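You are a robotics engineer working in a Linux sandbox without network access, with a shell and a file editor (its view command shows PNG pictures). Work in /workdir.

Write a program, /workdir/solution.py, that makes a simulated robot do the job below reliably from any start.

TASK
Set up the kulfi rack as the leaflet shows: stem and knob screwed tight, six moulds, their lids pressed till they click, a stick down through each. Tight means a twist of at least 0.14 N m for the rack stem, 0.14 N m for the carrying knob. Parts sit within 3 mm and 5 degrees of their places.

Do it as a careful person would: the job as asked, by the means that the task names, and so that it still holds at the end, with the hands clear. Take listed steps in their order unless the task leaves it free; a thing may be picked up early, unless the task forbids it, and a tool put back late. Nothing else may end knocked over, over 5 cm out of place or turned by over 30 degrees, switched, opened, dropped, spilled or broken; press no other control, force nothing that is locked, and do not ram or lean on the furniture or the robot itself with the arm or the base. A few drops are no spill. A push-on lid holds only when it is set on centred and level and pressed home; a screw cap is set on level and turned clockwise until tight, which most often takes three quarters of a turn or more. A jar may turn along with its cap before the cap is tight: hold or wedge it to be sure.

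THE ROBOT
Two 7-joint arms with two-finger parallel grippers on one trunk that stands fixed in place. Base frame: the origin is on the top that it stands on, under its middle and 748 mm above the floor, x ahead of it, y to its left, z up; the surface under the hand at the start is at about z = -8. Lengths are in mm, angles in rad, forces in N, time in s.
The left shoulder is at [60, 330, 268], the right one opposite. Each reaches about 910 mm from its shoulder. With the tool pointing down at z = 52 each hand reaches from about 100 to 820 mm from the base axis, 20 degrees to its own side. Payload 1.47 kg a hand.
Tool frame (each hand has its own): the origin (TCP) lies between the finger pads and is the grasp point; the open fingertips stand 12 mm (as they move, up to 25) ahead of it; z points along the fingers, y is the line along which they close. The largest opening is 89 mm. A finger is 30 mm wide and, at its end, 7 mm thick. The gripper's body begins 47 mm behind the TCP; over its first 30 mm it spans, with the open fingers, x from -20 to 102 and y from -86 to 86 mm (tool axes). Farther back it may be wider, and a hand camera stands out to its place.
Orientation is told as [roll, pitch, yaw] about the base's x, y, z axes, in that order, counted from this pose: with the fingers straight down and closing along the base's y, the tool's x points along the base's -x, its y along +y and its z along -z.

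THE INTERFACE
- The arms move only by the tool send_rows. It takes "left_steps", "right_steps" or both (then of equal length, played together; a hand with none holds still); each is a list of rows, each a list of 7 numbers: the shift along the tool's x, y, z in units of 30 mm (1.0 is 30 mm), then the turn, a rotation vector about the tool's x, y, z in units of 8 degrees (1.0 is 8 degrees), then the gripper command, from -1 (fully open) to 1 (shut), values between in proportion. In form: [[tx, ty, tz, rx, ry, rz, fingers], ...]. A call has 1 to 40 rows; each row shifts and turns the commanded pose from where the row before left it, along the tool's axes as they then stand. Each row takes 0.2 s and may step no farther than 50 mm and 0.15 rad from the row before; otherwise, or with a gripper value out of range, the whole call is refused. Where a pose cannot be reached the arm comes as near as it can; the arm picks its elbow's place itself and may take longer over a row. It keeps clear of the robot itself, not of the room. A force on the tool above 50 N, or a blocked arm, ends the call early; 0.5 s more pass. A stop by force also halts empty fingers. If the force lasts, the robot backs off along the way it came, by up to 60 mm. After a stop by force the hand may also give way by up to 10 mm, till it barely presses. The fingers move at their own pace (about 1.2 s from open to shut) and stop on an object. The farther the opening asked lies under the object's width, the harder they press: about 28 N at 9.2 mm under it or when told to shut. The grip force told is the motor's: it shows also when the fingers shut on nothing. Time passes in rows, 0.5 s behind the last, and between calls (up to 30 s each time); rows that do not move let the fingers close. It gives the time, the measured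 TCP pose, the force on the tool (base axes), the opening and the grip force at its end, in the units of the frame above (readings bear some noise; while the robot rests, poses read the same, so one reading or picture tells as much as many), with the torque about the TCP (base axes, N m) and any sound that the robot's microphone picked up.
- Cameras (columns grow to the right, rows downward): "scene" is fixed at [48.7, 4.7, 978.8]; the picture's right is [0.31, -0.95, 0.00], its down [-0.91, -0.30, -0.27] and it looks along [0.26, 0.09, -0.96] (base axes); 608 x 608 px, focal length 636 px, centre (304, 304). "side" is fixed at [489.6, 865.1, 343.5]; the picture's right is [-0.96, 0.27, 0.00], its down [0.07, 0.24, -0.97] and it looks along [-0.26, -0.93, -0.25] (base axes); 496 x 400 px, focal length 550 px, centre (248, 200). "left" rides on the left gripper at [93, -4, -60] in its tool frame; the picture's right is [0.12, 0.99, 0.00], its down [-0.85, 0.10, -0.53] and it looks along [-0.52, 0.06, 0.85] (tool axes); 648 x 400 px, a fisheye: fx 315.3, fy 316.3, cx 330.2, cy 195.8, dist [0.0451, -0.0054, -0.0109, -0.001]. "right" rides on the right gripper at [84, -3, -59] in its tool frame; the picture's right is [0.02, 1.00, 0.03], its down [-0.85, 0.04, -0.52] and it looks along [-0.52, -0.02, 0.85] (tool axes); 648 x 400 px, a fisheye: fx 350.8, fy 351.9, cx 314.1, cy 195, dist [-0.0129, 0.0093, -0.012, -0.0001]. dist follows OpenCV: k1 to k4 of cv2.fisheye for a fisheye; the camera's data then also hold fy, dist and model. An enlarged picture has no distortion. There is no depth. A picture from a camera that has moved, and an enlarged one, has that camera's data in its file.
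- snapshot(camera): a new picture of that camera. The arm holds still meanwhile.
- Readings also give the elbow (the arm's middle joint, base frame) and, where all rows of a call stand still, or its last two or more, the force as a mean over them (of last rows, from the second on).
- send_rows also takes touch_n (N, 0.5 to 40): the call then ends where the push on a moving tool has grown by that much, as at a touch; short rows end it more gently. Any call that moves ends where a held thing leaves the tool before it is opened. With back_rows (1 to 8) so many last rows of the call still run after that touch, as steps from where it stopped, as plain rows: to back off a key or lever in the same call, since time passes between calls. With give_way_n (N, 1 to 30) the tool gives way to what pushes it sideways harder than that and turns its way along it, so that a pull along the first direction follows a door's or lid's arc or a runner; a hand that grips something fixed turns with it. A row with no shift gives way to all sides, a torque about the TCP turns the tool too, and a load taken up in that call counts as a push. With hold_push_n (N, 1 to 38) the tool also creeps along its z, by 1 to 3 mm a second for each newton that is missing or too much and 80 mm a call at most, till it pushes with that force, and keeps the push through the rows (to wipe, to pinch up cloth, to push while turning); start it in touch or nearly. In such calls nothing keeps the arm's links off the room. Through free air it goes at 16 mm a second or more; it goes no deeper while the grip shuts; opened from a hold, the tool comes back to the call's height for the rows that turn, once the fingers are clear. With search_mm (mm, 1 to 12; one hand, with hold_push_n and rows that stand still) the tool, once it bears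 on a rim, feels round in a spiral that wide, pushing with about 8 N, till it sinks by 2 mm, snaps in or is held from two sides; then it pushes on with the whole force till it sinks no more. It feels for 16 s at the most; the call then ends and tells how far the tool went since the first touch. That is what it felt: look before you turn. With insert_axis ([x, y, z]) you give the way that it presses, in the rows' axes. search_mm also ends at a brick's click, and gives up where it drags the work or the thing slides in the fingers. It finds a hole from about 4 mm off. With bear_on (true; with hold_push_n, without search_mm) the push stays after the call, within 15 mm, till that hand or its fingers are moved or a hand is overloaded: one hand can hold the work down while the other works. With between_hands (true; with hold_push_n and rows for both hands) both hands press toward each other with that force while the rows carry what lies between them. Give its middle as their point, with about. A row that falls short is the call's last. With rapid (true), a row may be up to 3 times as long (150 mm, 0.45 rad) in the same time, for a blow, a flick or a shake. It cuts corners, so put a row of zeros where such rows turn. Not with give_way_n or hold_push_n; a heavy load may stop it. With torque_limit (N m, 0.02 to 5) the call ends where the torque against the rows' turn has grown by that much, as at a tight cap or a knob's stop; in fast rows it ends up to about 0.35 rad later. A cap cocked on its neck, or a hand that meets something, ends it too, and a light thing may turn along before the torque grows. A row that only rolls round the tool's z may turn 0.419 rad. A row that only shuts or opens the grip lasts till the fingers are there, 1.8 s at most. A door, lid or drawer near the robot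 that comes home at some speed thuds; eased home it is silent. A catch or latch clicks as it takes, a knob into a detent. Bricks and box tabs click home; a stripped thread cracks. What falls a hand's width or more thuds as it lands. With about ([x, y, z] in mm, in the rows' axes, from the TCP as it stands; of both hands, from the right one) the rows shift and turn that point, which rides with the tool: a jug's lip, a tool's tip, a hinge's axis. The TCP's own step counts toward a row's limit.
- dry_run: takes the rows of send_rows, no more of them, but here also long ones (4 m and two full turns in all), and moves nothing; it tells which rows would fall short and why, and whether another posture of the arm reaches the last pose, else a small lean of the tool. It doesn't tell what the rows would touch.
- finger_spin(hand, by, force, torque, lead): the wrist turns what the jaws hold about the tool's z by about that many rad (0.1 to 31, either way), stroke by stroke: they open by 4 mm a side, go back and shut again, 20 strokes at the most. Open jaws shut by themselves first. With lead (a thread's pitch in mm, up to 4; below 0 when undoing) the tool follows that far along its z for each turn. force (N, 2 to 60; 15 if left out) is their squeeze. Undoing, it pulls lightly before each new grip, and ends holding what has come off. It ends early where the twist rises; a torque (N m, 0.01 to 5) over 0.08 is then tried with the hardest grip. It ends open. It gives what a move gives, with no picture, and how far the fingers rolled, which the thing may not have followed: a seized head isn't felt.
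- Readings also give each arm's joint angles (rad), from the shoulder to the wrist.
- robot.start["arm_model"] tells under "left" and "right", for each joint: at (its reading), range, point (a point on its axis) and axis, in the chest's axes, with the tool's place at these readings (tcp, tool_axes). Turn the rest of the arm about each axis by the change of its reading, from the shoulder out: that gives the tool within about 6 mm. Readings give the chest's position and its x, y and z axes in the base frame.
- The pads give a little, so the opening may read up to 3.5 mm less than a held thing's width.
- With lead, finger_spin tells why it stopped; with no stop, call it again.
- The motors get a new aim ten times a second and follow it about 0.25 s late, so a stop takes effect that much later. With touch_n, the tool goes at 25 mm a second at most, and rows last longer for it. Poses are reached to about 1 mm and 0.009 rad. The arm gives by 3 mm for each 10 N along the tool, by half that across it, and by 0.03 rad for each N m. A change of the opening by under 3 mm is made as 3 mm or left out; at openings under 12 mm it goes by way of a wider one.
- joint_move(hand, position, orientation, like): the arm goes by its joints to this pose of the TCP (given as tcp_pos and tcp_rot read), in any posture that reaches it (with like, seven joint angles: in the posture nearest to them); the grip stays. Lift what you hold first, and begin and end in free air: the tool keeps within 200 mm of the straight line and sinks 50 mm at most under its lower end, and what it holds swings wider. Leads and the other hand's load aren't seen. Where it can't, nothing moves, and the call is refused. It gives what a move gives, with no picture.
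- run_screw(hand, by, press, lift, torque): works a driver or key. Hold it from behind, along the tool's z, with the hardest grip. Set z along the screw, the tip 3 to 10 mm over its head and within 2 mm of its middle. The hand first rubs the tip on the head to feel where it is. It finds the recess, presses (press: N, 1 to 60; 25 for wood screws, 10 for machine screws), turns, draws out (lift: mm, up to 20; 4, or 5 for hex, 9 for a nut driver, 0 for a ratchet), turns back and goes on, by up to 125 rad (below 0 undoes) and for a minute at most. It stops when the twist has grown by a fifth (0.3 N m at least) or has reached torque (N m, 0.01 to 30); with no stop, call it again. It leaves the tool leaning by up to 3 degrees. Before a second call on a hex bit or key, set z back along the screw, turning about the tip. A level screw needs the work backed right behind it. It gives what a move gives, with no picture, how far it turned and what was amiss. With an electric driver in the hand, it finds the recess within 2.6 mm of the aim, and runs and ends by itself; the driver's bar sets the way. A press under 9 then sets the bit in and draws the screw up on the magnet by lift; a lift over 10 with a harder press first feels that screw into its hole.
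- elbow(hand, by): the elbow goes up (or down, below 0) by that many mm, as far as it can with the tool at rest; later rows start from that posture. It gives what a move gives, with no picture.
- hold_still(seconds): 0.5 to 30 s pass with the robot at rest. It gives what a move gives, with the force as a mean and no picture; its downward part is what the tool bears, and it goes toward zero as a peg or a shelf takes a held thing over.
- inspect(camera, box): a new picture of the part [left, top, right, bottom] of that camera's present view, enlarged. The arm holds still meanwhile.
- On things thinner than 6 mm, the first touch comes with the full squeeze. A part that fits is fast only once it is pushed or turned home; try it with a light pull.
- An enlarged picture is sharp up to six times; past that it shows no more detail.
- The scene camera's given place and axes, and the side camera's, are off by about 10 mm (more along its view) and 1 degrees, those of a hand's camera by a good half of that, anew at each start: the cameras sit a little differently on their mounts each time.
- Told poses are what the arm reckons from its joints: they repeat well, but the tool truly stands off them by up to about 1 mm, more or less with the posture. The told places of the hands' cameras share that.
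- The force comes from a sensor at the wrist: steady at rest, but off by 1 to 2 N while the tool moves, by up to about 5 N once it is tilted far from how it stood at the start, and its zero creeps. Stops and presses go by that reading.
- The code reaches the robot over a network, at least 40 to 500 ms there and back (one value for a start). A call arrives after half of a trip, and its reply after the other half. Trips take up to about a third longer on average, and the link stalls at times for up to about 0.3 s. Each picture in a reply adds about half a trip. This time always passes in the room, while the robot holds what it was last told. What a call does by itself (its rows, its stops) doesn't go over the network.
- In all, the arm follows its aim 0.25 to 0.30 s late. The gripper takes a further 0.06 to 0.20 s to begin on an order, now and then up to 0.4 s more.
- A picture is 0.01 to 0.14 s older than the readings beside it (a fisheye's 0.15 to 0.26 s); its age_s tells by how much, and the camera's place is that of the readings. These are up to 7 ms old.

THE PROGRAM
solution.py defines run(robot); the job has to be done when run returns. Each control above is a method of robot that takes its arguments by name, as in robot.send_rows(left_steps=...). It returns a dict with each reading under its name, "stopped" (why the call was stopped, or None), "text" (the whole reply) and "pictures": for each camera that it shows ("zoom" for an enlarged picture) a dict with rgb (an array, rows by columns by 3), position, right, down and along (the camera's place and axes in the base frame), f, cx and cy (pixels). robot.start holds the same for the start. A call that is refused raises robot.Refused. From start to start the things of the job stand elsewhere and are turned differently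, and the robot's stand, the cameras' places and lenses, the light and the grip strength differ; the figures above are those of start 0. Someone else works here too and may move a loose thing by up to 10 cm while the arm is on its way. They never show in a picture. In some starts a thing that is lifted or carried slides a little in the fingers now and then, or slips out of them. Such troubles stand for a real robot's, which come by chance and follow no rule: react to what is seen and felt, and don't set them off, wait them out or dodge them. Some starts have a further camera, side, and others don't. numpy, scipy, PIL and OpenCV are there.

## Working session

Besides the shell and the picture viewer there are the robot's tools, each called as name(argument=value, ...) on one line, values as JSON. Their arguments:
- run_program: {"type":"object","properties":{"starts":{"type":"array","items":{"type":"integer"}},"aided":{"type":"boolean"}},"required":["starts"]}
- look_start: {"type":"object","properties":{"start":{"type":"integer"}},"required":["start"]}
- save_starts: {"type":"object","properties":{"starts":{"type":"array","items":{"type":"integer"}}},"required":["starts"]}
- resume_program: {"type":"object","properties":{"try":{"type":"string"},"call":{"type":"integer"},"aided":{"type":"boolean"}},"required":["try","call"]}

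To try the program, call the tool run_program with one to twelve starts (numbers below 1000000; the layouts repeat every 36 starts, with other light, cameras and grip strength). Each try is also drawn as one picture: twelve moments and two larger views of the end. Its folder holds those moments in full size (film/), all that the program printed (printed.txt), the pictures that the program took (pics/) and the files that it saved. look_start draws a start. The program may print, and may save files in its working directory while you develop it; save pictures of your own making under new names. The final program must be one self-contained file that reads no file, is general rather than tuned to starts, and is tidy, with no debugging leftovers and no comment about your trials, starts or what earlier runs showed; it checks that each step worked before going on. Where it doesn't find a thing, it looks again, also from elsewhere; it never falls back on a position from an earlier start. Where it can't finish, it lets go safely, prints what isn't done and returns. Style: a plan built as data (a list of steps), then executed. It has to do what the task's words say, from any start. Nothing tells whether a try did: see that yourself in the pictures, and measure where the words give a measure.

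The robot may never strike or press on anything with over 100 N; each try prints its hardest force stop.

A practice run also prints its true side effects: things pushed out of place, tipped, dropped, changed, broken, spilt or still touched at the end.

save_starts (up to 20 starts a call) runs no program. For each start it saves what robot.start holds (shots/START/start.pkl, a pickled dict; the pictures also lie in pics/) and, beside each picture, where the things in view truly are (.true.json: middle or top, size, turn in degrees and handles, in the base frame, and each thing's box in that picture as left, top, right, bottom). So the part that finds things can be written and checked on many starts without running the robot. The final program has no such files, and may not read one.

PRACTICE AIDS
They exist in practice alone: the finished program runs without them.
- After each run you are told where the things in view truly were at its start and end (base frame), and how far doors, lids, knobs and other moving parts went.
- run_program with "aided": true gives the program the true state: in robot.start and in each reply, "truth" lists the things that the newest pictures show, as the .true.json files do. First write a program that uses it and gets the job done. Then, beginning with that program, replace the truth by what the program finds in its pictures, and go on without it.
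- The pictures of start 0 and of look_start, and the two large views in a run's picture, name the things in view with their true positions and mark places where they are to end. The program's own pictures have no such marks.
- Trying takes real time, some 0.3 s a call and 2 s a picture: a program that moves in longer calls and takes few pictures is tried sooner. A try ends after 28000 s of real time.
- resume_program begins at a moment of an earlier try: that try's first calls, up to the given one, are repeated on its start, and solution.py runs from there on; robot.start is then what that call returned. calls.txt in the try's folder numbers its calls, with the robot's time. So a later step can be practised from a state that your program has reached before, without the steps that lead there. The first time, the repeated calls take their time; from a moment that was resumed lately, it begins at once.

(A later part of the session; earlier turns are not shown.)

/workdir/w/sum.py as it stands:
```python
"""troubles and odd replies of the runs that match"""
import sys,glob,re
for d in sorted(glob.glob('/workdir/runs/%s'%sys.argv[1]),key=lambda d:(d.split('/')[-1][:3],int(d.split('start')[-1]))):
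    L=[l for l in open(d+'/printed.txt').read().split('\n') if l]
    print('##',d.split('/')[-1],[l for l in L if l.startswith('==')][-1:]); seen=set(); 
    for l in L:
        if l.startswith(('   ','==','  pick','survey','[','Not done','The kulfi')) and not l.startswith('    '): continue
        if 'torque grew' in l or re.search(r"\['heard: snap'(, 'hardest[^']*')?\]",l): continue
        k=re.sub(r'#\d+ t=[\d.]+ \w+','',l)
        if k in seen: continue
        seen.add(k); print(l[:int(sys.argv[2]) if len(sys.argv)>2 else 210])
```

```bash
cd /workdir && cat src/f_world.py src/e_hand.py
```

```text
# ---------------------------------------------------------------- the room

SHOULDERS = (shift((60, 330, 0)), shift((60, -330, 0)))
ROBOT_BODY = [*(post(np.eye(4), *piece) for piece in ((57, -20, 55), (45, 55, 85), (22, 85, 130), (44, 130, 1400))),
              box(np.eye(4), (-95, -28, 78), (72, 28, 115)),
              *(post(foot, radius, 0, top) for foot in SHOULDERS for radius, top in ((66, 11), (52, 150)))]


class World:
    """What is known of the table. The mat's pose is the middle of its top, with x away from the robot."""

    def __init__(self):
        self.mat = self.mat_half = None
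        self.leaflet_span = -310, 310
        self.rack = None
        self.loose = []
        self.surveyed = False

    @property
    def scale(self):
        return self.rack.scale

    @property
    def leaflet(self):
        """The frame of the leaflet, which leans back behind the mat; z runs up the sheet."""
        return self.mat @ shift((195, 0, -MAT_THICKNESS)) @ turn(EY * np.radians(29.5))

    def inside_mat(self, points):
        """How far points lie within the mat's edge; below zero off the mat."""
        return (self.mat_half - np.abs(carry(inverse(self.mat), points)[..., :2])).min(-1)

    def ground(self, points):
        return self.mat[2, 3] - MAT_THICKNESS * (self.inside_mat(points) < 0)

    def floor(self):
        """The mat, the table and the plates that the arms stand on."""
        return [box(self.mat, (*-self.mat_half, -50), (*self.mat_half, 0)),
                box(self.mat, (-2000, -2000, -500), (2000, 2000, -MAT_THICKNESS)),
                *(box(foot, (-81, -81, -20), (81, 81, 0)) for foot in SHOULDERS)]

    def fixtures(self):
        """The robot's body, the two walls, the things on the next table, and the leaflet."""
        right, left = self.leaflet_span
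        return ROBOT_BODY + [box(self.mat, (-2000, -1200, -500), (2000, -610, 2000)),
                             box(self.mat, (400, -2000, -500), (1000, 2000, 2000)),
                             box(self.mat, (-2000, 640, -500), (2000, 2000, 200)),
                             box(self.leaflet, (-10, right, -80), (200, left, 350))]

    def things(self, *without):
        return [solid for thing in filter(None, [self.rack, *self.loose]) if thing not in without
                for solid in thing.solids()]

    def obstacles(self):
        """The kit as solids; till it has been surveyed, all the space in which it may stand."""
        if self.surveyed:
            return self.things()
        return [box(self.mat, (x, -2000, -50), (2000, 2000, top)) for x, top in ((-2000, 95), (50, 150))]

    def parts(self, kind):
        return [part for part in self.loose if part.kind == kind]

    def free_spots(self, part, reserved=()):
        """A few roomy places on the mat to which a part may be moved."""
        grid = carry(self.mat, [(x, y, 0) for x in range(-200, 201, 20) for y in range(-400, 401, 20)])
        grid = grid[self.inside_mat(grid) > 25 + part.shape.height / 2]
        solids = *self.fixtures(), *self.things(part), *reserved
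        room = np.min([solid.distance(grid + 12 * EZ) for solid in solids], 0)
        spots = []
        for k in np.argsort(0.05 * np.abs(grid[:, 1]) - np.minimum(room, 110)):
            if room[k] > max(45, 20 + part.shape.height / 2) and all(norm(grid[k] - spot) > 80 for spot in spots):
                spots.append(grid[k])
        return spots[:4]

    def footing(self, offsets=np.zeros(3)):
        """How far all of the rack's seats stand within the mat's edge, if it is shifted by some offsets."""
        seats = np.array([self.rack.member("mould", seat).pose[:3, 3] for seat in range(len(SEATS))])
        return self.inside_mat(offsets[..., None, :] + seats).min(-1)

    def room_for_rack(self):
        """A near place where the rack stands firmly on the mat, and the loose parts that are in its way."""
        centre, radius = self.rack.pose[:3, 3], PLATE_RADIUS * self.scale
        offsets = np.array([(x, y, 0) for x in range(-201, 202, 6) for y in range(-201, 202, 6)], float)
        movable = [part for part in self.loose if part.kind in ("mould", "lid")]
        fixed = self.fixtures() + self.things(self.rack, *movable)
        room = np.min([solid.distance(centre + offsets + 20 * EZ) for solid in fixed], 0)
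        met = np.zeros((len(movable), len(offsets)), bool)
        for row, part in zip(met, movable):
            points = (part.hull() - centre) * (1, 1, 0)
            nearest = np.clip(points @ offsets.T / norm(offsets) ** 2, 0, 1)[..., None] * offsets
            row[:] = norm(points[:, None] - nearest).min(0) < min(radius + 8, norm(points).min() - 0.5)
        k = np.argmin(norm(offsets) + 70 * met.sum(0) + 3 * np.maximum(radius + 60 - room, 0)
                      + 1e4 * (self.footing(offsets) < 3))
        return np.append((centre + offsets[k])[:2], self.mat[2, 3]), list(itertools.compress(movable, met[:, k]))

    def tops(self, place):
        """The heights at which something may lie on the rack or a block near a place."""
        carriers = [self.rack, *(self.rack.member(*fitted) for fitted in self.rack.fitted if fitted[0] in ("mould", "lid")),
                    *(part for part in self.loose if isinstance(part.shape, Block))]
        return {4 * round(thing.top[2] / 4) for thing in carriers
                if thing.solids()[0].distance(np.append(place[:2], thing.pose[2, 3] + 5)) < 35}

    def outlines(self, eye):
        """Points along the edges of all that is known."""
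        under = self.mat @ shift(-EZ * MAT_THICKNESS)
        rim, _ = Block(tuple(self.mat_half), MAT_THICKNESS, "", ()).outline(carry(inverse(under), eye))
        return np.vstack([carry(under, rim), *(edge_points(thing, eye) for thing in (self.rack, *self.loose))])

    def filled(self, fallen=False):
        """The solids that no other part can be in; one that has fallen may be among the rack's rings."""
        return self.fixtures() + self.things()[fallen:]

    def has_room(self, part, fallen=False):
        """Whether a part can be where it seems to be."""
        core = 0.7 * part.hull() + 0.3 * part.middle if isinstance(part.shape, Shape) else part.middle
        return all(solid.distance(core).min() > 0 for solid in self.filled(fallen))

    def handiness(self, part):
        """How well a part's top can be got at: with room round it, high up, and toward the robot."""
        return min(60, *(solid.distance(part.top) for solid in self.filled())) + part.top @ (-0.1, 0, 0.5)

    def add(self, part):
        """Note a part; at first, a block is taken to be full till a look shows otherwise."""
        self.loose += [part] if self.surveyed else [part, *part.contents()]

    def standing_at(self, places):
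        """The loose parts that stand where some others would."""
        return [part for part in self.loose if any(norm((part.pose - place.pose)[:3, 3]) < 8 and part.kind == place.kind
                                                   for place in places)]


# ---------------------------------------------------------------- getting about

STYLES = np.array([(0, 0), (0.7, 0), (-0.7, 0), (1.4, 0), (-1.4, 0)])
SPINS = np.array([turn(EZ * angle) for angle in np.linspace(0, 2 * np.pi, 36, endpoint=False)])
LIFTS = np.arange(0, 281, 35)
# Postures to wait in; they turn the shoulder's bulge to the back, out of the other hand's way.
PARKING = np.array(list(itertools.product([1.8], (-0.5, -0.25, 0.25), np.linspace(-2.8, -1, 19), (1.6, 1.9, 2.2),
                                          [0], [1.4], (-2.4, -0.8, 0.8, 2.4))))
TRAVEL_GAP = 20.0
JOINT_WEIGHTS = np.array([20, 20, 14, 14, 12, 12, 5])


@dataclass
class Station:
    """A tool pose that a hand can reach in a straight line from a hover, and its posture at the hover."""
    hand: Hand
    pose: np.ndarray
    rise: np.ndarray
    joints: np.ndarray
    merit: float
    part: Part = None       # what is taken or left there
    opening: float = None   # how far the fingers have room to open

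    @property
    def hover(self):
        return shift(self.rise) @ self.pose

    def withdraw(self):
        """Back the hand straight out, as far as the hover."""
        way, here = unit(self.rise), self.hand.pose
        self.hand.move(shift(way * (way @ (self.hover - here)[:3, 3])) @ here, stride=20)


def best(stations):
    return max(filter(None, stations), key=lambda station: station.merit, default=None)


class Pilot:
    """Chooses postures and ways that keep clear of everything. One hand works while the other is parked."""

    def __init__(self, hands, world):
        self.hands, self.world = hands, world
        self.working = None
        self.shunned = []
        self.dice = np.random.default_rng(0)

    def other(self, hand):
        return self.hands[hand is self.hands[0]]

    def loaded_balls(self, hand):
        """The hand's balls as it is now, with what it holds."""
        if hand.held is None:
            return hand.balls(hand.width)
        hull = hand.held.hull()
        return np.vstack([hand.balls(hand.width), np.c_[hull, np.ones(len(hull))]])

    def arm_gaps(self, hand, q, balls):
        """For each posture, the least gap beyond a margin: of the arm to the room, and of the robot to itself."""
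        world, arm, other = self.world, hand.arm, self.other(hand)
        own, radii, links = arm.balls(q), arm.ball_radii, arm.ball_links
        room = gap_to_solids(own[:, 4:], radii[4:], world.floor() + world.fixtures() + world.obstacles())
        moving, sizes = np.hstack([own, placed(arm.tool(q), balls)]), np.r_[radii, balls[:, 3]]
        outer = np.r_[links >= 6, np.ones(len(balls), bool)]
        itself = gap_to_balls(moving[:, outer], sizes[outer], own[:, links <= 2], radii[links <= 2])
        far = other.balls(FULL_OPENING)
        far_centres = np.vstack([other.arm.balls(other.parked), placed(other.arm.tool(other.parked), far)])
        across = gap_to_balls(moving, sizes, far_centres, np.r_[radii, far[:, 3]])
        return np.minimum.reduce([room - 8, itself - 18, across - 24])

    def gaps(self, hand, q):
        world, balls = self.world, self.loaded_balls(hand)
        solids = world.floor() + world.fixtures() + world.obstacles()
        return np.minimum(self.arm_gaps(hand, q, balls),
                          gap_to_solids(placed(hand.arm.tool(q), balls), balls[:, 3], solids))

    def station(self, hand, poses, rise, balls, things, bonus=0.0, least_gap=1.0):
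        """The best of some tool poses for a hand, each to be reached from a hover that lies off it by rise."""
        world, arm = self.world, hand.arm
        way = np.linspace(0, 1, int(norm(rise) / 15) + 2)[:, None, None, None] * rise
        centres = placed(poses, balls)
        gaps = gap_to_solids(centres + way, balls[:, 3], world.fixtures() + things, least_gap + 8).min(0)
        fits = (gaps > least_gap) & (gap_to_solids(centres, balls[:, 3], world.floor()) > 0)
        choices = np.flatnonzero(fits & (norm(poses[:, :3, 3] - arm.shoulder) < 900))
        if not len(choices):
            return None
        low, arrived = arm.postures(poses[choices], STYLES)
        good = arrived & (arm.leeway(low) > 0.08)
        low, choices = low[good], np.repeat(choices, len(STYLES))[good]
        if not len(choices):
            return None
        high, arrived = arm.solve(shift(rise) @ poses[choices], low, 6)
        bulky = balls[balls[:, 3] > 10]
        room = np.minimum(self.arm_gaps(hand, low, bulky), self.arm_gaps(hand, high, bulky))
        leeway = np.minimum(arm.leeway(low), arm.leeway(high))
        merit = ((gaps + bonus)[choices] + 0.15 * room + 8 * np.minimum(leeway, 0.4)
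                 - norm((high - hand.joints) * (2, 1, 1, 1, 1, 1, 0.6)) - 3 * (hand is not self.working)
                 - 0.7 * np.abs(high[:, 2]) - 6 * np.maximum(np.abs(high[:, 0]) - 1.7, 0))
        for posture in self.shunned:
            merit -= 10 * np.exp(-(norm(high - posture) / 0.6) ** 2)
        good = arrived & (room > 5) & (leeway > 0.08) & (np.abs(high - low).max(1) < 0.9)
        return next((Station(hand, poses[choices[k]], rise, high[k], merit[k]) for k in np.argsort(-merit)
                     if good[k] and self.arm_gaps(hand, np.array([low[k], high[k]]), balls).min() > 0), None)

    def passable(self, hand, begin, end):
        """Whether the way by the joints is clear; near its ends it may be as close as they are."""
        q = np.linspace(begin, end, int(norm((end - begin) * JOINT_WEIGHTS)) + 6)
        poses = hand.arm.tool(q)
        places, tilts = poses[:, :3, 3], np.arccos(-0.999 * poses[:, 2, 2])
        if (norm(places - np.linspace(places[0], places[-1], len(q))).max() > 170
                or places[:, 2].min() < min(places[0, 2], places[-1, 2]) - 35
                or hand.held and tilts.max() > max(tilts[0], tilts[-1]) + 0.2):
            return False
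        gaps = self.gaps(hand, q)
        near_ends = [gaps[k] - 1.5 + 0.1 * norm(places - places[k]) for k in (0, -1)]
        return bool(np.all(gaps > np.minimum(TRAVEL_GAP, np.minimum(*near_ends))))

    def ladder(self, hand, q):
        """The postures straight above one, as far up as the way is free."""
        rungs = [q]
        for lift in LIFTS[1:]:
            found, arrived = hand.arm.solve((shift(EZ * lift) @ hand.arm.tool(q))[None], rungs[-1:], 4)
            if not arrived[0] or hand.arm.leeway(found[0]) < min(0.06, hand.arm.leeway(q) - 0.01):
                break
            rungs.append(found[0])
        gaps = self.gaps(hand, np.array(rungs))
        return rungs[:np.cumprod(gaps > min(gaps[0] - 1, 2)).sum()]

    def route(self, hand, *ladders):
        """A way from one ladder's foot to another's: how far up, the postures to go through, and how far down."""
        trees = [[(lift, [q]) for lift, q in zip(LIFTS, ladder)] for ladder in ladders]
        pairs = sorted(itertools.product(*trees), key=lambda pair: sum(lift + 100 * bool(lift) for lift, _ in pair))
        for (up, out), (down, back) in pairs:
            if self.passable(hand, out[0], back[0]):
                return up, out + back, down
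        for spread in np.linspace(0.2, 0.8, 600):
            begin, end = (tree[self.dice.integers(len(tree))][1][-1] for tree in trees)
            q = begin + self.dice.random() * (end - begin) + spread * self.dice.normal(size=7)
            if hand.arm.leeway(q) < 0.1 or self.gaps(hand, q[None])[0] < TRAVEL_GAP:
                continue
            grown = []
            for tree in trees:
                lift, path = min(tree, key=lambda branch: norm((branch[1][-1] - q) * JOINT_WEIGHTS))
                if self.passable(hand, path[-1], q):
                    tree.append((lift, path + [q]))
                    grown.append(tree[-1])
            if len(grown) == 2:
                (up, out), (down, back) = grown
                return up, out + back[-2::-1], down
        raise NoWay("no clear way was found")

    def swing(self, hand, pose, joints, splits=2):
        """Go by the joints; a move that is refused as a whole is tried in halves."""
        try:
            hand.swing(pose, joints)
        except NoWay:
            if not splits:
                raise
            halfway = (hand.joints + joints) / 2
            self.swing(hand, hand.arm.tool(halfway), halfway, splits - 1)
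            self.swing(hand, pose, joints, splits - 1)

    def travel(self, hand, pose, joints):
        ladder = self.ladder(hand, joints)
        up, route, down = self.route(hand, self.ladder(hand, hand.joints), ladder)
        try:
            if up:
                hand.move(shift(EZ * up) @ hand.pose)
        except NoWay:
            _, route, down = self.route(hand, [hand.joints], ladder)
        for stop in route[1:-1]:
            self.swing(hand, hand.arm.tool(stop), stop)
        self.swing(hand, shift(EZ * down) @ pose, route[-1])
        if down:
            hand.move(pose)

    def park(self):
        hand = self.working
        if hand is not None:
            self.travel(hand, hand.arm.tool(hand.parked), hand.parked)
        self.working = None

    def go(self, choose):
        """Take a hand to the hover of the station that choose gives, after parking the other hand."""
        self.shunned = []
        for _ in range(5):
            station = choose()
            if station is None:
                return None
            if station.hand is not self.working:
                self.park()
            self.working = station.hand
            try:
                self.travel(station.hand, station.hover, station.joints)
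                return station
            except NoWay:
                self.shunned.append(station.joints)
        return None

    def choose_parking(self, hand):
        """Move a hand off to its own end of the mat, where it will wait from now on."""
        aside = -hand.arm.side * carry(inverse(self.world.mat), hand.arm.tool(PARKING)[:, :3, 3])[:, 1]
        merit = (np.minimum(aside, 520) + 20 * np.minimum(self.gaps(hand, PARKING), 30)
                 - 8 * norm(PARKING - hand.joints) - 150 * PARKING[:, 1])
        self.travel(hand, hand.arm.tool(PARKING[merit.argmax()]), PARKING[merit.argmax()])
        hand.parked = hand.joints

    def lookout(self, hand, target, distance, slants, bearing=None):
        """A station from which a hand's camera faces a target, if it can at the first slant and from that bearing."""
        camera = frame(np.array([EY, EX, -EZ]).T * (-1, -1, 1), EZ * distance)
        poses = np.concatenate([shift(target) @ SPINS @ turn(EY * slant) @ camera for slant in slants])
        wish = np.zeros(len(SPINS)) if bearing is None else 12 * SPINS[:, :3, 0] @ heading(bearing)
        bonus = np.concatenate([wish - 4 * k for k in range(len(slants))])
        return self.station(hand, poses @ inverse(hand.camera), 0 * EZ, self.loaded_balls(hand),
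                            self.world.obstacles(), bonus, 12)


# ---------------------------------------------------------------- hands

ROW_SHIFT, ROW_TURN = 30.0, np.radians(8)


class Trouble(Exception):
    """Something didn't go as planned."""


class NoWay(Trouble):
    """A move can't be made."""


class Link:
    """The robot's controls and its newest readings."""

    def __init__(self, robot):
        self.robot, self.readings = robot, robot.start
        self.clicks = 0     # how many have been heard so far

    def call(self, control, **arguments):
        plain = {name: np.asarray(value).tolist() for name, value in arguments.items()}
        try:
            reply = getattr(self.robot, control)(**plain)
        except self.robot.Refused as refusal:
            raise NoWay(f"{control} was refused: {refusal}") from None
        if "left_tcp_pos" in reply:
            self.readings = reply
        self.clicks += any(text.startswith("heard") and ("snap" in text or "click" in text)
                           for text in reply["text"].splitlines())
        return reply

    def snapshot(self, camera):
        return self.call("snapshot", camera=camera)["pictures"][camera]

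    def enlarge(self, camera, size, pixels):
        """An enlarged picture of the square round some pixels."""
        middle = np.clip((pixels.min(0) + pixels.max(0)) / 2, 0, size)
        half = max(np.ptp(pixels, axis=0).max() / 2, size.max() / 12)
        corners = np.clip([middle - half, middle + half], 0, size)
        return self.call("inspect", camera=camera, box=corners.ravel().astype(int))["pictures"]["zoom"]


class Hand:
    """An arm with its gripper and camera."""

    def __init__(self, link, name):
        self.link, self.name, self.arm = link, name, Arm(link.readings, name)
        self.wide = View(link.readings["pictures"][name])
        self.mount = inverse(self.pose) @ self.wide.told
        self.correction = np.eye(4)
        self.opening = self.width
        self.parked = self.joints
        self.held = None    # a Part whose pose is in the tool's frame

    def reading(self, key):
        return np.array(self.link.readings[f"{self.name}_{key}"], float)

    @property
    def pose(self):
        axes = Rotation.from_euler("xyz", self.reading("tcp_rot")).as_matrix() @ TOOL_ZERO
        return frame(axes, self.reading("tcp_pos"))

    @property
    def joints(self):
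        return self.reading("joint angles")

    @property
    def width(self):
        return float(np.clip(self.reading("width"), 0, FULL_OPENING))

    @property
    def twist(self):
        """The torque against a clockwise turn of the tool."""
        return -float(self.reading("ft_torque") @ self.pose[:3, 2])

    @property
    def load(self):
        """The held part in the base frame."""
        return self.held.moved(self.pose)

    @property
    def camera(self):
        return self.mount @ self.correction

    @property
    def eye(self):
        return carry(self.pose, self.camera[:3, 3])

    def spans(self, part):
        """Whether the shut fingers stand as far apart as a part is wide."""
        return 0.75 * part.width - 2 < self.width < part.width + 3

    def balls(self, *openings):
        return np.unique(np.vstack([hand_balls(opening, self.mount[:3, 3]) for opening in openings]), axis=0)

    def palm(self):
        """The balls of the gripper's body and camera."""
        balls = self.balls(FULL_OPENING)
        return balls[balls[:, 3] > 20]

    def fingers(self):
        """The fingers as solids, for telling what they hide."""
        half, tip = self.width / 2, fingertip(self.width)
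        return [box(self.pose @ turn(EZ * side), (-15, half, tip - back), (15, half + out, tip - front))
                for side in (0, np.pi) for out, back, front in ((8, 40, 0), (14, 40, 10), (38, 90, 40))]

    def send(self, steps, **options):
        """Play steps of (shift in mm, rotation vector in rad) in the tool's axes."""
        rows = np.c_[np.array(steps) / np.repeat([ROW_SHIFT, ROW_TURN], 3),
                     np.full(len(steps), 1 - 2 * self.opening / FULL_OPENING)]
        return self.link.call("send_rows", **{f"{self.name}_steps": rows}, **options)

    def steps_to(self, goal, stride):
        offset = inverse(self.pose) @ goal
        count = int(np.clip(np.ceil(max(norm(offset[:3, 3]) / stride, norm(rotvec(offset)) / 0.12)), 1, 40))
        poses = between(self.pose, goal, np.linspace(0, 1, count + 1))
        steps = inverse(poses[:-1]) @ poses[1:]
        return np.c_[steps[:, :3, 3], rotvec(steps)]

    def short_of(self, goal):
        return float(norm(goal[:3, 3] - self.pose[:3, 3]))

    def move(self, goal, tolerance=3.0, stride=40.0):
        """Go straight through free air."""
        for _ in range(3):
            stopped = self.send(self.steps_to(goal, stride))["stopped"]
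            if stopped:
                raise Trouble(stopped)
            if self.short_of(goal) < tolerance:
                return
        if self.short_of(goal) > tolerance + 2:
            raise NoWay("the arm fell short")

    def feel(self, goal, force, stride=4.0):
        """Go straight and slowly, till the goal or a touch of that force."""
        return self.send(self.steps_to(goal, stride), touch_n=force)

    def swing(self, pose, joints):
        """Go by the joints."""
        angles = Rotation.from_matrix(pose[:3, :3] @ TOOL_ZERO).as_euler("xyz")
        reply = self.link.call("joint_move", hand=self.name, position=pose[:3, 3], orientation=angles, like=joints)
        if reply["stopped"]:
            raise Trouble(reply["stopped"])

    def grip(self, opening):
        opening = min(opening, FULL_OPENING)
        if abs(opening - self.opening) > 1:
            self.opening = opening
            self.send(np.zeros((1, 6)))

    def settle(self):
        self.link.call("hold_still", seconds=0.5)

    def look(self, points=None, border=0.0):
        """A picture from the resting hand, enlarged round the points if any are given."""
        if points is None:
            return View(self.link.snapshot(self.name), self.correction, self.fingers())
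        local = carry(inverse(self.pose @ self.camera), points)
        pixels = self.wide.lens(np.vstack([local - (border, border, 0), local + (border, border, 0)]))
        return View(self.link.enlarge(self.name, self.wide.size, pixels), self.correction, self.fingers())
```

```bash
cd /workdir/w && python sum.py '022_start7*' 160
```

```text
## 022_start70 ['== [take the hands clear] call 764 sim 1435 real 3904 cpu 1112']
DROP stem early [540.4 -84.8 180.9] [(' stem', [469.0, -134.0, 19.0], 87)]
set the stem on: dropped 8
GAVEUP stem
set the stem on: no stem was found
FAILED set the stem on
  #238 t=541.9 send_rows ['heard: thud']
DROP mould early [308.1 146.3 164.3] [('mould', [243.0, 105.0, 27.0], 85), (' stem', [469.0, -134.0, 19.0], 87)]
put mould 1 in: dropped 7
  aside left [252.  113.7  37.2] lean 0.85 open 53
DROP lid early [ 332.8 -143.9  129.3] [(' stem', [469.0, -134.0, 19.0], 87)]
set lid 1 on: dropped 6
DROP lid late [389.4  35.2 142.2] [(' stem', [469.0, -134.0, 19.0], 87)]
set lid 1 on: dropped 5
  aside left [378.1  29.6 121.3] lean 0.26 open 62
set lid 1 on: the fingers met something on their way to the lid
FAILED set lid 1 on
set lid 2 on: the fingers met something on their way to the lid
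FAILED set lid 2 on
set lid 3 on: the fingers met something on their way to the lid
FAILED set lid 3 on
set lid 4 on: the fingers met something on their way to the lid
FAILED set lid 4 on
set lid 5 on: the fingers met something on their way to the lid
FAILED set lid 5 on
set lid 6 on: the fingers met something on their way to the lid
FAILED set lid 6 on
## 022_start71 ['== [take the hands clear] call 1273 sim 2393 real 7198 cpu 2472']
  #60 REFUSED joint_move it found no way there; nothing moved
  #61 REFUSED joint_move it found no way there; nothing moved
  #62 REFUSED joint_move it found no way there; nothing moved
  #63 REFUSED joint_move it found no way there; nothing moved
  #64 REFUSED joint_move it found no way there; nothing moved
  #106 t=161.9 send_rows ['heard: thud']
DROP stem early [ 522.6 -162.3  176.9] [(' stem', [558.0, -99.0, 8.0], 87)]
set the stem on: dropped 8
GAVEUP stem
set the stem on: no stem was found
FAILED set the stem on
DROP mould late [337.5  18.7 127.7] [('mould', [323.0, 131.0, 24.0], 85), (' stem', [558.0, -99.0, 8.0], 87)]
put mould 1 in: dropped 7
DROP lid early [ 338.5 -232.   124.4] [(' stem', [558.0, -99.0, 8.0], 87)]
set lid 1 on: dropped 6
DROP lid early [ 334.5 -235.   122.3] [(' stem', [558.0, -99.0, 8.0], 87)]
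set lid 1 on: dropped 5
  #559 REFUSED joint_move it found no way there; nothing moved
DROP stick early [501.3 -32.5 185.2] [('stick', [512.0, -97.0, 37.0], 90), (' stem', [558.0, -99.0, 8.0], 87)]
put stick 1 in: dropped 4
  #685 t=1196.3 send_rows ['stopped in row 6 (right hand): the held thing left the tool; the commanded pose is now the measured one']
put stick 1 in: stopped in row 6 (right hand): the held thing left the tool; the commanded pose is now the measured one
DROP stick late [336.5  34.  216.2] [('stick', [487.0, -168.0, 34.0], 92), ('stick', [512.0, -97.0, 37.0], 90), ('stick', [358.0, 77.0, 6.0], 90), (' stem', [55
put stick 1 in: dropped 3
  #772 t=1386.8 send_rows ['stopped in row 5 (right hand): the held thing left the tool; the commanded pose is now the measured one']
put stick 1 in: stopped in row 5 (right hand): the held thing left the tool; the commanded pose is now the measured one
GAVEUP stick
DROP stick early [515.2 104.2 186.7] [('stick', [487.0, -168.0, 34.0], 92), ('stick', [512.0, -97.0, 37.0], 90), ('stick', [358.0, 77.0, 6.0], 90), ('stick', [4
put stick 1 in: dropped 2
put stick 3 in: the stick stuck 4 mm over its place
put stick 3 in: the stick stuck 5 mm over its place
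put stick 3 in: the stick stuck 6 mm over its place
FAILED put stick 3 in
  #1212 t=2257.1 send_rows ['stopped in row 1 (right hand): the held thing left the tool; the commanded pose is now the measured one']
put stick 6 in: the fingers missed the stick
```

```bash
cd /workdir && cat src/g_find.py src/c_shapes.py
```

```text
# ---------------------------------------------------------------- finding things in pictures

SCAN_SPAN = 130


def find_mat(view):
    """The green mat's pose and half sizes."""
    flat = view.from_above(np.array([350.0, 0, 0]), 700)
    greenness = np.log(flat.smooth + 2) @ (-0.7, 1, -0.3)
    mask = (greenness > 0.6 * np.median(np.append(greenness[greenness > 0.12], 0.3))).astype(np.uint8)
    pixels = np.argwhere(cv2.morphologyEx(mask, cv2.MORPH_OPEN, np.ones((11, 11)))[::2, ::2])[:, ::-1] * 2
    if len(pixels) < 10000:
        raise Trouble("the mat wasn't found")
    middle, size, angle = cv2.minAreaRect(flat.at_height(pixels, 0)[:, :2].astype(np.float32))
    angle = (angle + 90 * (size[0] > size[1]) + 90) % 180 - 90
    return shift((*middle, 0)) @ turn(EZ * np.radians(angle)), np.sort(size) / 2


def slide_all(view, edges, outline, poses, reach, pace=1):
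    """The slide scores of a model in each of some poses, for shifts in paces of some pixels."""
    traces = (trace(view, inverse(view.pose) @ pose, *outline(carry(inverse(pose), view.eye))) for pose in poses)
    edges = edges[::pace, ::pace].copy()
    return np.array([slide_scores(edges, pixels / pace, normals, reach // pace) for pixels, normals in traces])


def candidates(view, outline, rests, centre, span, tile, least):
    """Where a model may rest within span of a centre: (score, pose) pairs, the best first.

    rests are the model's sized poses over the base frame's origin, all of about one height.
    """
    height = np.median(carry(rests[0], outline(carry(inverse(rests[0]), EZ * 500))[0])[:, 2])
    flat = view.from_above(np.array([*centre[:2], height]), span + 100)
    edges = edge_field(flat.smooth, 1.0)
    count = int(np.ceil(2 * span / tile))
    reach = int(span / count) + 1
    found = []
    for offset in itertools.product(np.linspace(-span, span, 2 * count + 1)[1::2], repeat=2):
        if not view.shows(view.project([*(centre[:2] + offset), height]), -reach):
            continue
        poses = shift((*(centre[:2] + offset), 0)) @ np.array(rests)
        scores = slide_all(flat, edges, outline, poses, reach)
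        top = scores.max(0)
        for row, column in np.argwhere((top > least) & (top == cv2.dilate(top, np.ones((21, 21))))):
            found.append((top[row, column],
                          shift((column - reach, reach - row, 0)) @ poses[scores[:, row, column].argmax()]))
    return sorted(found, key=lambda pair: -pair[0])


def unsized(pose):
    """A sized pose split into a plain one and its scale."""
    scale = float(norm(pose[:3, 0]))
    return sized(pose, 1 / scale), scale


def hidden(points, eye, solids):
    """Which points have a solid between them and the eye."""
    probes = points + np.linspace(0.01, 0.8, 32)[:, None, None] * (eye - points)
    middles = probes.mean(1)
    spans = norm(probes - middles[:, None]).max(1)
    covered = np.zeros(len(points), bool)
    for solid in solids:
        covered |= (solid.distance(probes[solid.distance(middles) < spans]) < 0).any(0)
    return covered


def in_sight(view, thing, solids=()):
    """The outline of a part or of the rack, without the stretches that the fingers or some solids hide."""
    pose = sized(thing.pose, thing.scale)

    def seen(eye):
        points, tangents = thing.outline(eye)
        free = ~hidden(carry(pose, points), view.eye, [*view.fingers, *solids])
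        return points[free], tangents[free]

    return seen


def edge_points(thing, eye):
    pose = sized(thing.pose, thing.scale)
    return carry(pose, thing.outline(carry(inverse(pose), eye))[0])


def is_plain(view, part, solids, least=0.6):
    """Whether a picture would show enough of a part, and has the part's colour there."""
    points = edge_points(part, view.eye)
    pixels = view.project(points)
    free = view.shows(pixels) & ~hidden(points, view.eye, [*view.fingers, *solids])
    if free.mean() < least:
        return False
    inner = 0.65 * pixels[free] + 0.35 * pixels[free].mean(0)
    red, green, blue = np.log(view.sample(inner[None])[0] + 2).T
    hue, (low, high) = np.median([(red + blue) / 2 - green, red - blue], axis=1), part.shape.colour
    return bool(np.all((hue > low) & (hue < high)))


def match(view, thing, pivot, spread, slide, solids, start=0.0):
    """The motion about a frame that lays a part or the rack on a picture's edges, and its support."""
    pose = sized(thing.pose, thing.scale)
    sight = view, in_sight(view, thing, solids), lambda x: inverse(view.pose) @ about(pivot, x) @ pose
    x, shares = fit_edges([sight], spread, slide, start=start)
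    return about(pivot, x), shares[0]


def sightings(view, world, kind, centre):
    """Standing parts of a kind that a picture seems to show round a place, the likeliest first."""
    shape, solids, found = SHAPES[kind], world.fixtures() + world.things(), []
    ground = sized(frame(world.mat[:3, :3], EZ * (world.mat[2, 3] - 2)), world.scale)
    tile = 2 * SCAN_SPAN if isinstance(shape, Block) else 45
    for _, pose in candidates(view, shape.outline, ground @ shape.stands(), centre, SCAN_SPAN, tile, 0.2):
        part = Part(kind, *unsized(pose))
        ray = part.top - view.eye
        part = part.moved(shift(ray / ray[2] * (world.ground(part.middle) - ground[2, 3])))
        if len(found) < 20 and world.has_room(part) and is_plain(view, part, solids):
            motion, share = match(view, part, shift(part.middle), (6, 6, 3, 0.02, 0.02, 0.2), 0, solids)
            found.append((share, part.moved(motion)))
    return [part for score, part in sorted(found, key=lambda pair: -pair[0]) if score > 0.28]


def refine(views, part, pivot, spread, solids, grains=(1.0, 0.6, 0.4, 0.4), count=700):
    """A random search, in ever finer steps, for the nudge about a pivot that lays a part best on some pictures.

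    Shadows and highlights shift from picture to picture, but a part's outline stays. Gives a score and the nudge.
    """
    pose, dice, best = sized(part.pose, part.scale), np.random.default_rng(0), np.zeros((1, 6))
    outlines = [in_sight(view, part, solids)(carry(inverse(pose), view.eye)) for view in views]
    total = sum(len(edge_points(part, view.eye)) + len(points) for view, (points, _) in zip(views, outlines)) / 2
    for k, grain in enumerate(grains):
        x = np.vstack([best, np.resize(best, (count, 6)) + 0.45 ** k * dice.normal(size=(count, 6))])
        motions, scores = about(pivot, x * spread), -0.002 * norm(x) ** 2
        for view, (points, tangents) in zip(views, outlines):
            if len(points):
                pixels, normals = trace(view, inverse(view.pose) @ motions @ pose, points, tangents)
                edges = view.edges(grain * view.focal[0] / norm(view.eye - part.middle))
                scores += np.sum(view.sample(pixels, edges) * doubled(normals), (1, 2)) / total
        best = x[np.argsort(-scores)[:12]]
    return scores.max(), best[0] * spread


def pooled(views, world, kind, rests, place, reach=36):
    """Of some ways to lie within reach of a place, the one that the nearest pictures show best, after its score."""
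    shape, solids = SHAPES[kind], world.filled(fallen=True)
    poses = sized(shift(place), world.scale) @ rests
    middle = placed(poses, EZ[None] * shape.height / 2).mean((0, 1))
    views = (view for view in sorted(views, key=lambda view: norm(view.eye - middle))
             if view.shows(view.project(middle), 40) and not hidden(middle[None], view.eye, view.fingers)[0])
    views = list(itertools.islice(views, 5))
    if len(views) < 3:
        return 0.0, None
    scores = sum(slide_all(flat, flat.edges(1.0), shape.outline, poses, reach, 2)
                 for flat in (view.from_above(middle, reach + 100) for view in views[:4]))
    k, row, column = np.unravel_index(scores.argmax(), scores.shape)
    part = Part(kind, *unsized(shift((2 * column - reach, reach - 2 * row, 0)) @ poses[k]))
    pivot, lean = frame(part.pose[:3, :3], part.middle), 4 / max(shape.height, 2 * shape.radius)
    score, x = refine(views, part, pivot, (2, 2, 2 + shape.height / 20, lean, lean, 0), solids, count=400)
    part = part.moved(about(pivot, x))
    return score * (sum(is_plain(view, part, solids, 0.5) for view in views) > 1), part


def fallen(views, world, kind, places, leaning):
    """Scored guesses at parts of a kind that lie round some places, or else lean or lie on things there."""
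    lattice = carry(world.mat, [(x, y, 0) for x in range(-420, 400, 66) for y in range(-594, 600, 66)])
    lattice[:, 2] = world.ground(lattice)
    shape, found = SHAPES[kind], []
    for tile in lattice[norm(lattice[:, None] - places).min(1) < 1.4 * SCAN_SPAN]:
        if not leaning or min(solid.distance(tile + 10 * EZ) for solid in world.filled()) < 30 + shape.height / 4:
            found.append(pooled(views, world, kind, shape.falls(leaning), tile))
        for top in world.tops(tile) if leaning else ():
            found.append(pooled(views, world, kind, shape.falls(False), np.append(tile[:2], top)))
    return sorted(found, key=lambda pair: -pair[0])


def measure(view, part, solids):
    """The support for a resting part in an enlarged picture, and the part as it shows there."""
    if isinstance(part.shape, Block):
        pivot, spread = part.top, (3, 3, 2, 0.002, 0.002, 0.02)
    elif part.tilt > 0.5:
        pivot, spread = part.middle, (2, 2, 1, 0.02, 0.02, 0.05)
    elif part.kind == "stick":
        pivot, spread = part.on_axis(10), (1, 1, 0.3, 0.04, 0.04, 0.01)
    else:
        lean = 0.15 if part.shape.height < 50 else 0.03
        pivot, spread = part.top, (3, 3, 4, lean, lean, 0.01)
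    return measure_about(view, part, shift(pivot), spread, solids)


def measure_about(view, part, pivot, spread, solids):
    motion, share = match(view, part, pivot, spread, 2 * spread[0], solids)
    if share < 0.75:
        _, x = refine([view], part, pivot, spread, solids, count=1500)
        motion, share = max((motion, share + 0.02), match(view, part, pivot, spread, 0, solids, x), key=lambda fit: fit[1])
    return share, part.moved(motion)


def measure_held(view, part, tool):
    """The same for a part between the fingers, where it can only slide and turn in the plane of the pads."""
    pivot = frame(tool[:3, :3], part.on_axis(part.hold.height))
    return measure_about(view, part, pivot, (2, 0.7, 3, 0.01, 0.06 if part.kind == "stick" else 0.2, 0.01), ())


def measure_rack(view, rack, solids):
    """The same for the rack, which may have slid a little and turned since it was last seen."""
    per_mm = view.focal[0] / norm(view.eye - rack.top)
    edges = edge_field(view.smooth, max(1.0, 0.5 * per_mm))

    def score(guess):
        local = inverse(view.pose) @ sized(guess.pose, guess.scale)
        pixels, normals = trace(view, local, *guess.outline(inverse(local)[:3, 3]))
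        seen = view.shows(pixels)
        return slide_scores(edges, pixels[seen], normals[seen], int(8 * per_mm)).max() if seen.any() else 0.0

    rack = max((rack.moved(about(rack.pose, (0, 0, 0, 0, 0, yaw))) for yaw in np.arange(-20, 21) * 0.025), key=score)
    motion, share = match(view, rack, shift(rack.top), (5, 5, 1, 0.01, 0.01, 0.03), 8, solids)
    return share, rack.moved(motion)


def find_rack(view, centre, span, known=None):
    """The rack as one picture shows it, or None; it is looked for as it was last known, or else empty."""
    if known is None:
        known = Rack(np.eye(4), 1.0)
        rests = [sized(turn(EZ * np.radians(angle)), scale)
                 for angle in range(0, 60, 3) for scale in np.linspace(0.92, 1.08, 5)]
    else:
        level = shift(EZ * known.pose[2, 3]) @ turn(EZ * rotvec(known.pose)[2])
        rests = [sized(level @ turn(EZ * np.radians(angle)), known.scale) for angle in range(-30, 30, 3)]
    found = candidates(view, known.outline, rests, centre, span, 2 * span, 0.2)
    return Rack(*unsized(found[0][1]), known.fitted) if found else None


def fit_mount(rack, views):
    """Fit the rack together with the error in a camera's mount; gives the least support, the rack and that error.

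    Each view may also be off a little by itself, as the arm's readings are.
    """
    correction = np.eye(4)
    spread = [10, 10, 10, 0.05, 0.05, 0.05, 0.03] + [4, 4, 7, 0.01, 0.01, 0.01] + [0.4] * 3 * len(views)

    def local(x, k):
        camera = views[k].told @ correction @ nudge(x[7:]) @ shift(x[13 + 3 * k:][:3])
        return inverse(camera) @ sized(rack.pose @ nudge(x), rack.scale * (1 + x[6]))

    for slide, zooms in ((22, np.linspace(0.86, 1.14, 21)), (5, np.linspace(0.96, 1.04, 7)), (2, (1,))):
        x, shares = fit_edges([(view, in_sight(view, rack), partial(local, k=k)) for k, view in enumerate(views)],
                              spread, slide, zooms)
        rack, correction = Rack(rack.pose @ nudge(x), rack.scale * (1 + x[6])), correction @ nudge(x[7:])
    print(np.round(shares, 2), rack.pose[:3, 3], rotvec(rack.pose) * 57.3, round(rack.scale, 4), correction[:3, 3], rotvec(correction) * 57.3)  # DEV
    return min(shares), rack, correction


def fit_mat(world, views):
    """The mat's pose and half sizes as its edges show in pictures from the hands."""
    slab, solids = Block(tuple(world.mat_half), MAT_THICKNESS, "", ()), world.fixtures() + world.things()
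    under = world.mat @ shift(-EZ * MAT_THICKNESS)

    def outline(eye, view):
        points, tangents = (column[::3] for column in slab.outline(eye))
        free = ~hidden(carry(under, points), view.eye, view.fingers + solids)
        return points[free], tangents[free]

    def local(x, view):
        return inverse(view.pose) @ under @ nudge((*x[:2], 0, 0, 0, x[2])) @ np.diag([*(1 + x[3:]), 1, 1])

    x, _ = fit_edges([(view, partial(outline, view=view), partial(local, view=view)) for view in views],
                     (20, 20, 0.03, 0.05, 0.05), reaches=(25, 16, 10, 6, 3, 2))
    return world.mat @ nudge((*x[:2], 0, 0, 0, x[2])), world.mat_half * (1 + x[3:])


def fit_leaflet(world, views):
    """How far the leaflet reaches to both sides, by the pink lids that are drawn all along its lower row."""
    across = np.arange(-320, 321, 2.0)
    points = carry(world.leaflet, across[:, None] * EY + np.arange(50, 110, 4.0)[:, None, None] * EZ)
    votes = np.zeros(points.shape[:2])
    for view in views:
        pixels = view.project(points)
        red, green, _ = np.moveaxis(view.sample(pixels) + 2, 2, 0)
        votes += view.shows(pixels) * np.where(red > 1.55 * green, 1, -0.6)
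    pink = across[(votes > 0).sum(0) > 1]
    return (pink.min() - 25, pink.max() + 35) if len(pink) and 330 < np.ptp(pink) < 450 else world.leaflet_span


# ---------------------------------------------------------------- the kit
# Sizes are in mm for a kit of scale 1; the scale is measured on the rack.

class Solid:
    """A box, or a cylinder about its z, given by its middle and half sizes."""

    def __init__(self, pose, half, cylinder=False):
        self.middle, self.into = pose[:3, 3], inverse(pose)
        self.half, self.cylinder = np.array(half, float), cylinder

    def distance(self, points):
        local = np.abs(carry(self.into, points))
        if self.cylinder:
            gap = np.stack([norm(local[..., :2]), local[..., 2]], -1) - self.half[1:]
        else:
            gap = local - self.half
        return norm(np.maximum(gap, 0)) + np.minimum(gap.max(-1), 0)


def post(pose, radius, low, high):
    return Solid(pose @ shift(EZ * (low + high) / 2), (radius, radius, (high - low) / 2), cylinder=True)


def box(pose, low, high):
    return Solid(pose @ shift(np.add(low, high) / 2), np.subtract(high, low) / 2)


def circle(radius, z):
    angles = np.linspace(0, 2 * np.pi, int(np.clip(2.5 * radius, 24, 120)), endpoint=False)
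    return radius * heading(angles) + z * EZ, heading(angles + np.pi / 2)


def line(begin, end, spacing=3.0):
    count = max(2, int(norm(np.subtract(end, begin)) / spacing))
    return np.linspace(begin, end, 2 * count + 1)[1::2], np.tile(unit(np.subtract(end, begin)), (count, 1))


def joined(curves):
    return tuple(np.concatenate(column) for column in zip(*curves))


# The least and the most of each material's tint (green to purple) and warmth (blue to red), as log ratios.
STEEL = (-0.2, -0.5), (0.15, 0.7)
PINK = (0.13, -0.2), (2.0, 1.5)
WOOD = (-0.45, 0.25), (0.3, 2.0)
SIGHT_STEPS = np.array([1, 2, 4, 7, 11, 16, 22, 30, 40, 52, 66, 82, 100, 125, 155])[:, None, None]


@dataclass(frozen=True)
class Hold:
    """A place on a part's axis at which the fingers take it."""
    height: float
    width: float
    depth: float        # how far the fingertips reach past that place


@dataclass(frozen=True)
class Shape:
    """A round part, told by (radius, height) pairs above its foot."""
    profile: tuple      # its outside, from foot to top
    marks: tuple        # circles within its end faces
    bulk: tuple         # (radius, low, high) of cylinders that contain it
    colour: tuple
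    tilts: tuple        # at which it can be left on level ground, the handiest first
    holds: tuple        # where it can be gripped, the usual place first
    reversible: bool = False

    @property
    def height(self):
        return self.profile[-1][1]

    @property
    def radius(self):
        return max(radius for radius, _ in self.profile)

    def hides(self, points, eye):
        probes = points + SIGHT_STEPS * unit(eye - points)
        radii, heights = np.array(self.profile).T
        return (norm(probes[..., :2]) < np.interp(probes[..., 2], heights, radii, 0, 0) - 0.05).any(0)

    def outline(self, eye):
        ways = unit(np.diff([(0, 0), *self.profile, (0, self.height)], axis=0))
        curves = [circle(*corner) for corner, bend in zip(self.profile, norm(np.diff(ways, axis=0))) if bend > 0.4]
        for (r0, z0), (r1, z1) in zip(self.profile, self.profile[1:]):
            if z1 - z0 < 5:
                continue
            graze = (r0 + (r1 - r0) * (eye[2] - z0) / (z1 - z0)) / max(norm(eye[:2]), 1e-6)
            for side in (-1, 1) if abs(graze) < 1 else ():
                out = heading(np.arctan2(eye[1], eye[0]) + side * np.arccos(graze))
                curves.append(line(r0 * out + z0 * EZ, r1 * out + z1 * EZ))
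        points, tangents = joined(curves)
        seen = ~self.hides(points, eye)
        facing = [circle(r, z) for r, z in self.marks if (eye[2] > z + 10 if z > self.height / 2 else eye[2] < -10)]
        return joined([(points[seen], tangents[seen])] + facing)

    def solids(self, pose, scale):
        return [post(pose, *(scale * np.array(piece))) for piece in self.bulk]

    def hull(self):
        return np.concatenate([circle(radius, z)[0][::4] for radius, low, high in self.bulk
                               for z in np.linspace(low, high, int((high - low) / 25) + 2)])

    def rest(self, tilt, scale=1.0):
        """Its pose on level ground, with its middle over the origin and its top toward x."""
        lowest = min(z * np.cos(tilt) - radius * np.sin(tilt) for radius, z in self.profile)
        return shift(-scale * np.array([self.height / 2 * np.sin(tilt), 0, lowest])) @ turn(EY * tilt)

    def stands(self):
        """The poses in which it may stand on the ground."""
        return [np.eye(4)] if 0 in self.tilts else []

    def falls(self, leaning):
        """The poses in which it may lie on the ground after a fall, or lean on something."""
        step = (15 if leaning else 12) / max(self.height, 2 * self.radius)
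        tilts = np.arange(0.5, np.pi / 2 if self.reversible else 2.7, step) if leaning else self.tilts
        return [turn(EZ * yaw) @ self.rest(tilt) for tilt in tilts
                for yaw in np.linspace(0, 2 * np.pi, 1 + int(2 * np.pi * np.sin(tilt) / step), endpoint=False)]


@dataclass(frozen=True)
class Block:
    """A wooden block in whose holes parts of one kind stand."""
    half: tuple
    height: float
    content: str
    holes: tuple
    colour: tuple = WOOD

    def outline(self, eye):
        corners = np.array([(1, 1), (-1, 1), (-1, -1), (1, -1), (1, 1)]) * self.half
        return joined([line((*a, z), (*b, z)) for a, b in zip(corners, corners[1:]) for z in (0, self.height)
                       if z or (eye[:2] - a) @ unit(a + b) > 40])

    def solids(self, pose, scale):
        x, y = scale * np.array(self.half)
        return [box(pose, (-x, -y, 0), (x, y, scale * self.height))]

    def stands(self):
        return [turn(EZ * yaw) for yaw in np.linspace(-np.pi / 4, np.pi / 4, int(0.45 * self.half[1]))]


SHAPES = {
    "stick block": Block((22.8, 136), 27.5, "stick", (-115, -69, -23, 23, 69, 115)),
    "stem block": Block((30, 30), 25.5, "stem", (0,)),
    "lid": Shape(((17, 0), (19.4, 6.9), (23.5, 7), (23.5, 16), (22.5, 17)), ((5, 17), (2.9, 14), (2.9, 0)),
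                 ((19.4, 0, 7), (23.5, 7, 17)), PINK, (0, 1.3, np.pi / 2, np.pi), (Hold(12, 47, 4.5),)),
    "knob": Shape(((12, 0), (12, 16), (18, 16.1), (18, 28), (13, 33)), (),
                  ((12, 0, 16), (18, 16, 33)), WOOD, (0, 1.21, np.pi / 2, np.pi), (Hold(22, 36, 10),)),
    "mould": Shape(((16.5, 0), (22.5, 70), (22.5, 80)), ((20.1, 80),), ((18.5, 0, 24), (20.5, 24, 48), (22.5, 48, 80)),
                   STEEL, (0, 1.485, np.pi), (Hold(75, 45, 12), Hold(24, 39, 12))),
    "stem": Shape(((9, 0), (9, 85), (13.1, 85.1), (13.1, 100), (3, 100.1), (3, 111), (2, 112)), (),
                  ((9, 0, 85), (13, 85, 100), (3, 100, 112)), STEEL, (1.523, 0),
                  (Hold(92.5, 26, 12), Hold(55, 18, 8), Hold(15, 18, 8))),
    "stick": Shape(((1.3, 0), (2.3, 3), (2.3, 127), (1.3, 130)), (), ((2.5, 0, 130),), WOOD, (np.pi / 2, 0.9),
                   (Hold(119, 4.6, 11), Hold(65, 4.6, 8), Hold(11, 4.6, 8)), reversible=True),
}
COUNTS = {"stick block": 1, "stem block": 1, "lid": 6, "knob": 1, "mould": 6, "stem": 1, "stick": 6}
SEATS = [turn(EZ * k * np.pi / 3) @ shift((64, 0, 0)) for k in range(6)]
PLATE_RADIUS, PLATE_TOP = 90, 5
RING_OUTER, RING_INNER, RING_TOP = 24, 21.3, 43
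HUB = Shape(((11, 5), (11, 50), (3, 50.1), (3, 63), (2, 64)), (), ((11, 0, 50), (3, 50, 64)), STEEL, (), ())
FOOT_HEIGHT = {"stem": 50, "knob": 150, "mould": 5, "lid": 78, "stick": 8}
MAT_THICKNESS, HOLE_FLOOR = 8, 4


@dataclass(eq=False)
class Part:
    """A loose part or a block; its pose is that of its foot, with z along its axis."""
    kind: str
    pose: np.ndarray
    scale: float
    taken_at: int = 0   # which of its shape's holds is used

    @property
    def shape(self):
        return SHAPES[self.kind]

    @property
    def hold(self):
        return self.shape.holds[self.taken_at]

    @property
    def tilt(self):
        return angle_between(self.pose[:3, 2], EZ)

    @property
    def lying(self):
        return 1 < self.tilt < np.pi - 1

    @property
    def middle(self):
        return self.on_axis(self.shape.height / 2)

    @property
    def top(self):
        return self.on_axis(self.shape.height)

    @property
    def width(self):
        return self.hold.width * self.scale

    def on_axis(self, height):
        return carry(self.pose, EZ * height * self.scale)

    def grip(self, lean):
        """The pose, in the part's frame, of a tool that holds it and leans from its axis toward the camera's side."""
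        reach = fingertip(self.width) - self.hold.depth
        pose = shift(EZ * self.hold.height * self.scale) @ turn(EY * lean) @ turn(EX * np.pi) @ shift(-EZ * reach)
        return kept_above(pose, self.width, 4.5) if np.cos(lean) > 0 else pose

    def moved(self, motion):
        return replace(self, pose=motion @ self.pose)

    def reversed(self):
        return replace(self, pose=self.pose @ shift(EZ * self.shape.height * self.scale) @ turn(EX * np.pi))

    def outline(self, eye):
        return self.shape.outline(eye)

    def solids(self):
        return self.shape.solids(self.pose, self.scale)

    def hull(self):
        return carry(sized(self.pose, self.scale), self.shape.hull())

    def contents(self):
        """The parts that stand in it, if it is a full block."""
        return [Part(self.shape.content, self.pose @ shift(self.scale * np.array([0, y, HOLE_FLOOR])), self.scale)
                for y in (self.shape.holes if isinstance(self.shape, Block) else ())]


@dataclass(eq=False)
class Rack:
    """The rack and the (kind, seat) pairs that are fitted to it; stem and knob have no seat."""
    pose: np.ndarray
    scale: float
    fitted: list = field(default_factory=list)

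    @property
    def top(self):
        """The middle of the rings' tops."""
        return carry(self.pose, EZ * RING_TOP * self.scale)

    def moved(self, motion):
        return replace(self, pose=motion @ self.pose)

    def turnings(self):
        """The rack turned in each of the ways that leave its rings where they are."""
        return [replace(self, pose=self.pose @ frame(seat[:3, :3])) for seat in SEATS]

    @staticmethod
    def place(kind, seat):
        return (np.eye(4) if seat is None else SEATS[seat]) @ shift(EZ * FOOT_HEIGHT[kind])

    def member(self, kind, seat):
        """A part where it belongs."""
        place = self.place(kind, seat)
        return Part(kind, self.pose @ frame(place[:3, :3], place[:3, 3] * self.scale), self.scale)

    def outline(self, eye):
        members = [(HUB, np.eye(4))] + [(SHAPES[kind], self.place(kind, seat))
                                        for kind, seat in self.fitted if kind != "stick"]
        pieces = [(np.eye(4), circle(PLATE_RADIUS, PLATE_TOP))]
        pieces += [(seat, circle(radius, RING_TOP)) for seat in SEATS for radius in (RING_OUTER, RING_INNER)]
        pieces += [(place, shape.outline(carry(inverse(place), eye))) for shape, place in members]
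        points, tangents, owners = joined([(carry(place, p), t @ place[:3, :3].T, np.full(len(p), id(place)))
                                           for place, (p, t) in pieces])
        seen = np.ones(len(points), bool)
        for shape, place in members:
            others, into = seen & (owners != id(place)), inverse(place)
            seen[others] = ~shape.hides(carry(into, points[others]), carry(into, eye))
        return points[seen], tangents[seen]

    def solids(self):
        solids = [post(self.pose, PLATE_RADIUS * self.scale, 0, RING_TOP * self.scale)]
        solids += HUB.solids(self.pose, self.scale)
        for kind, seat in self.fitted:
            solids += self.member(kind, seat).solids()
        return solids
```

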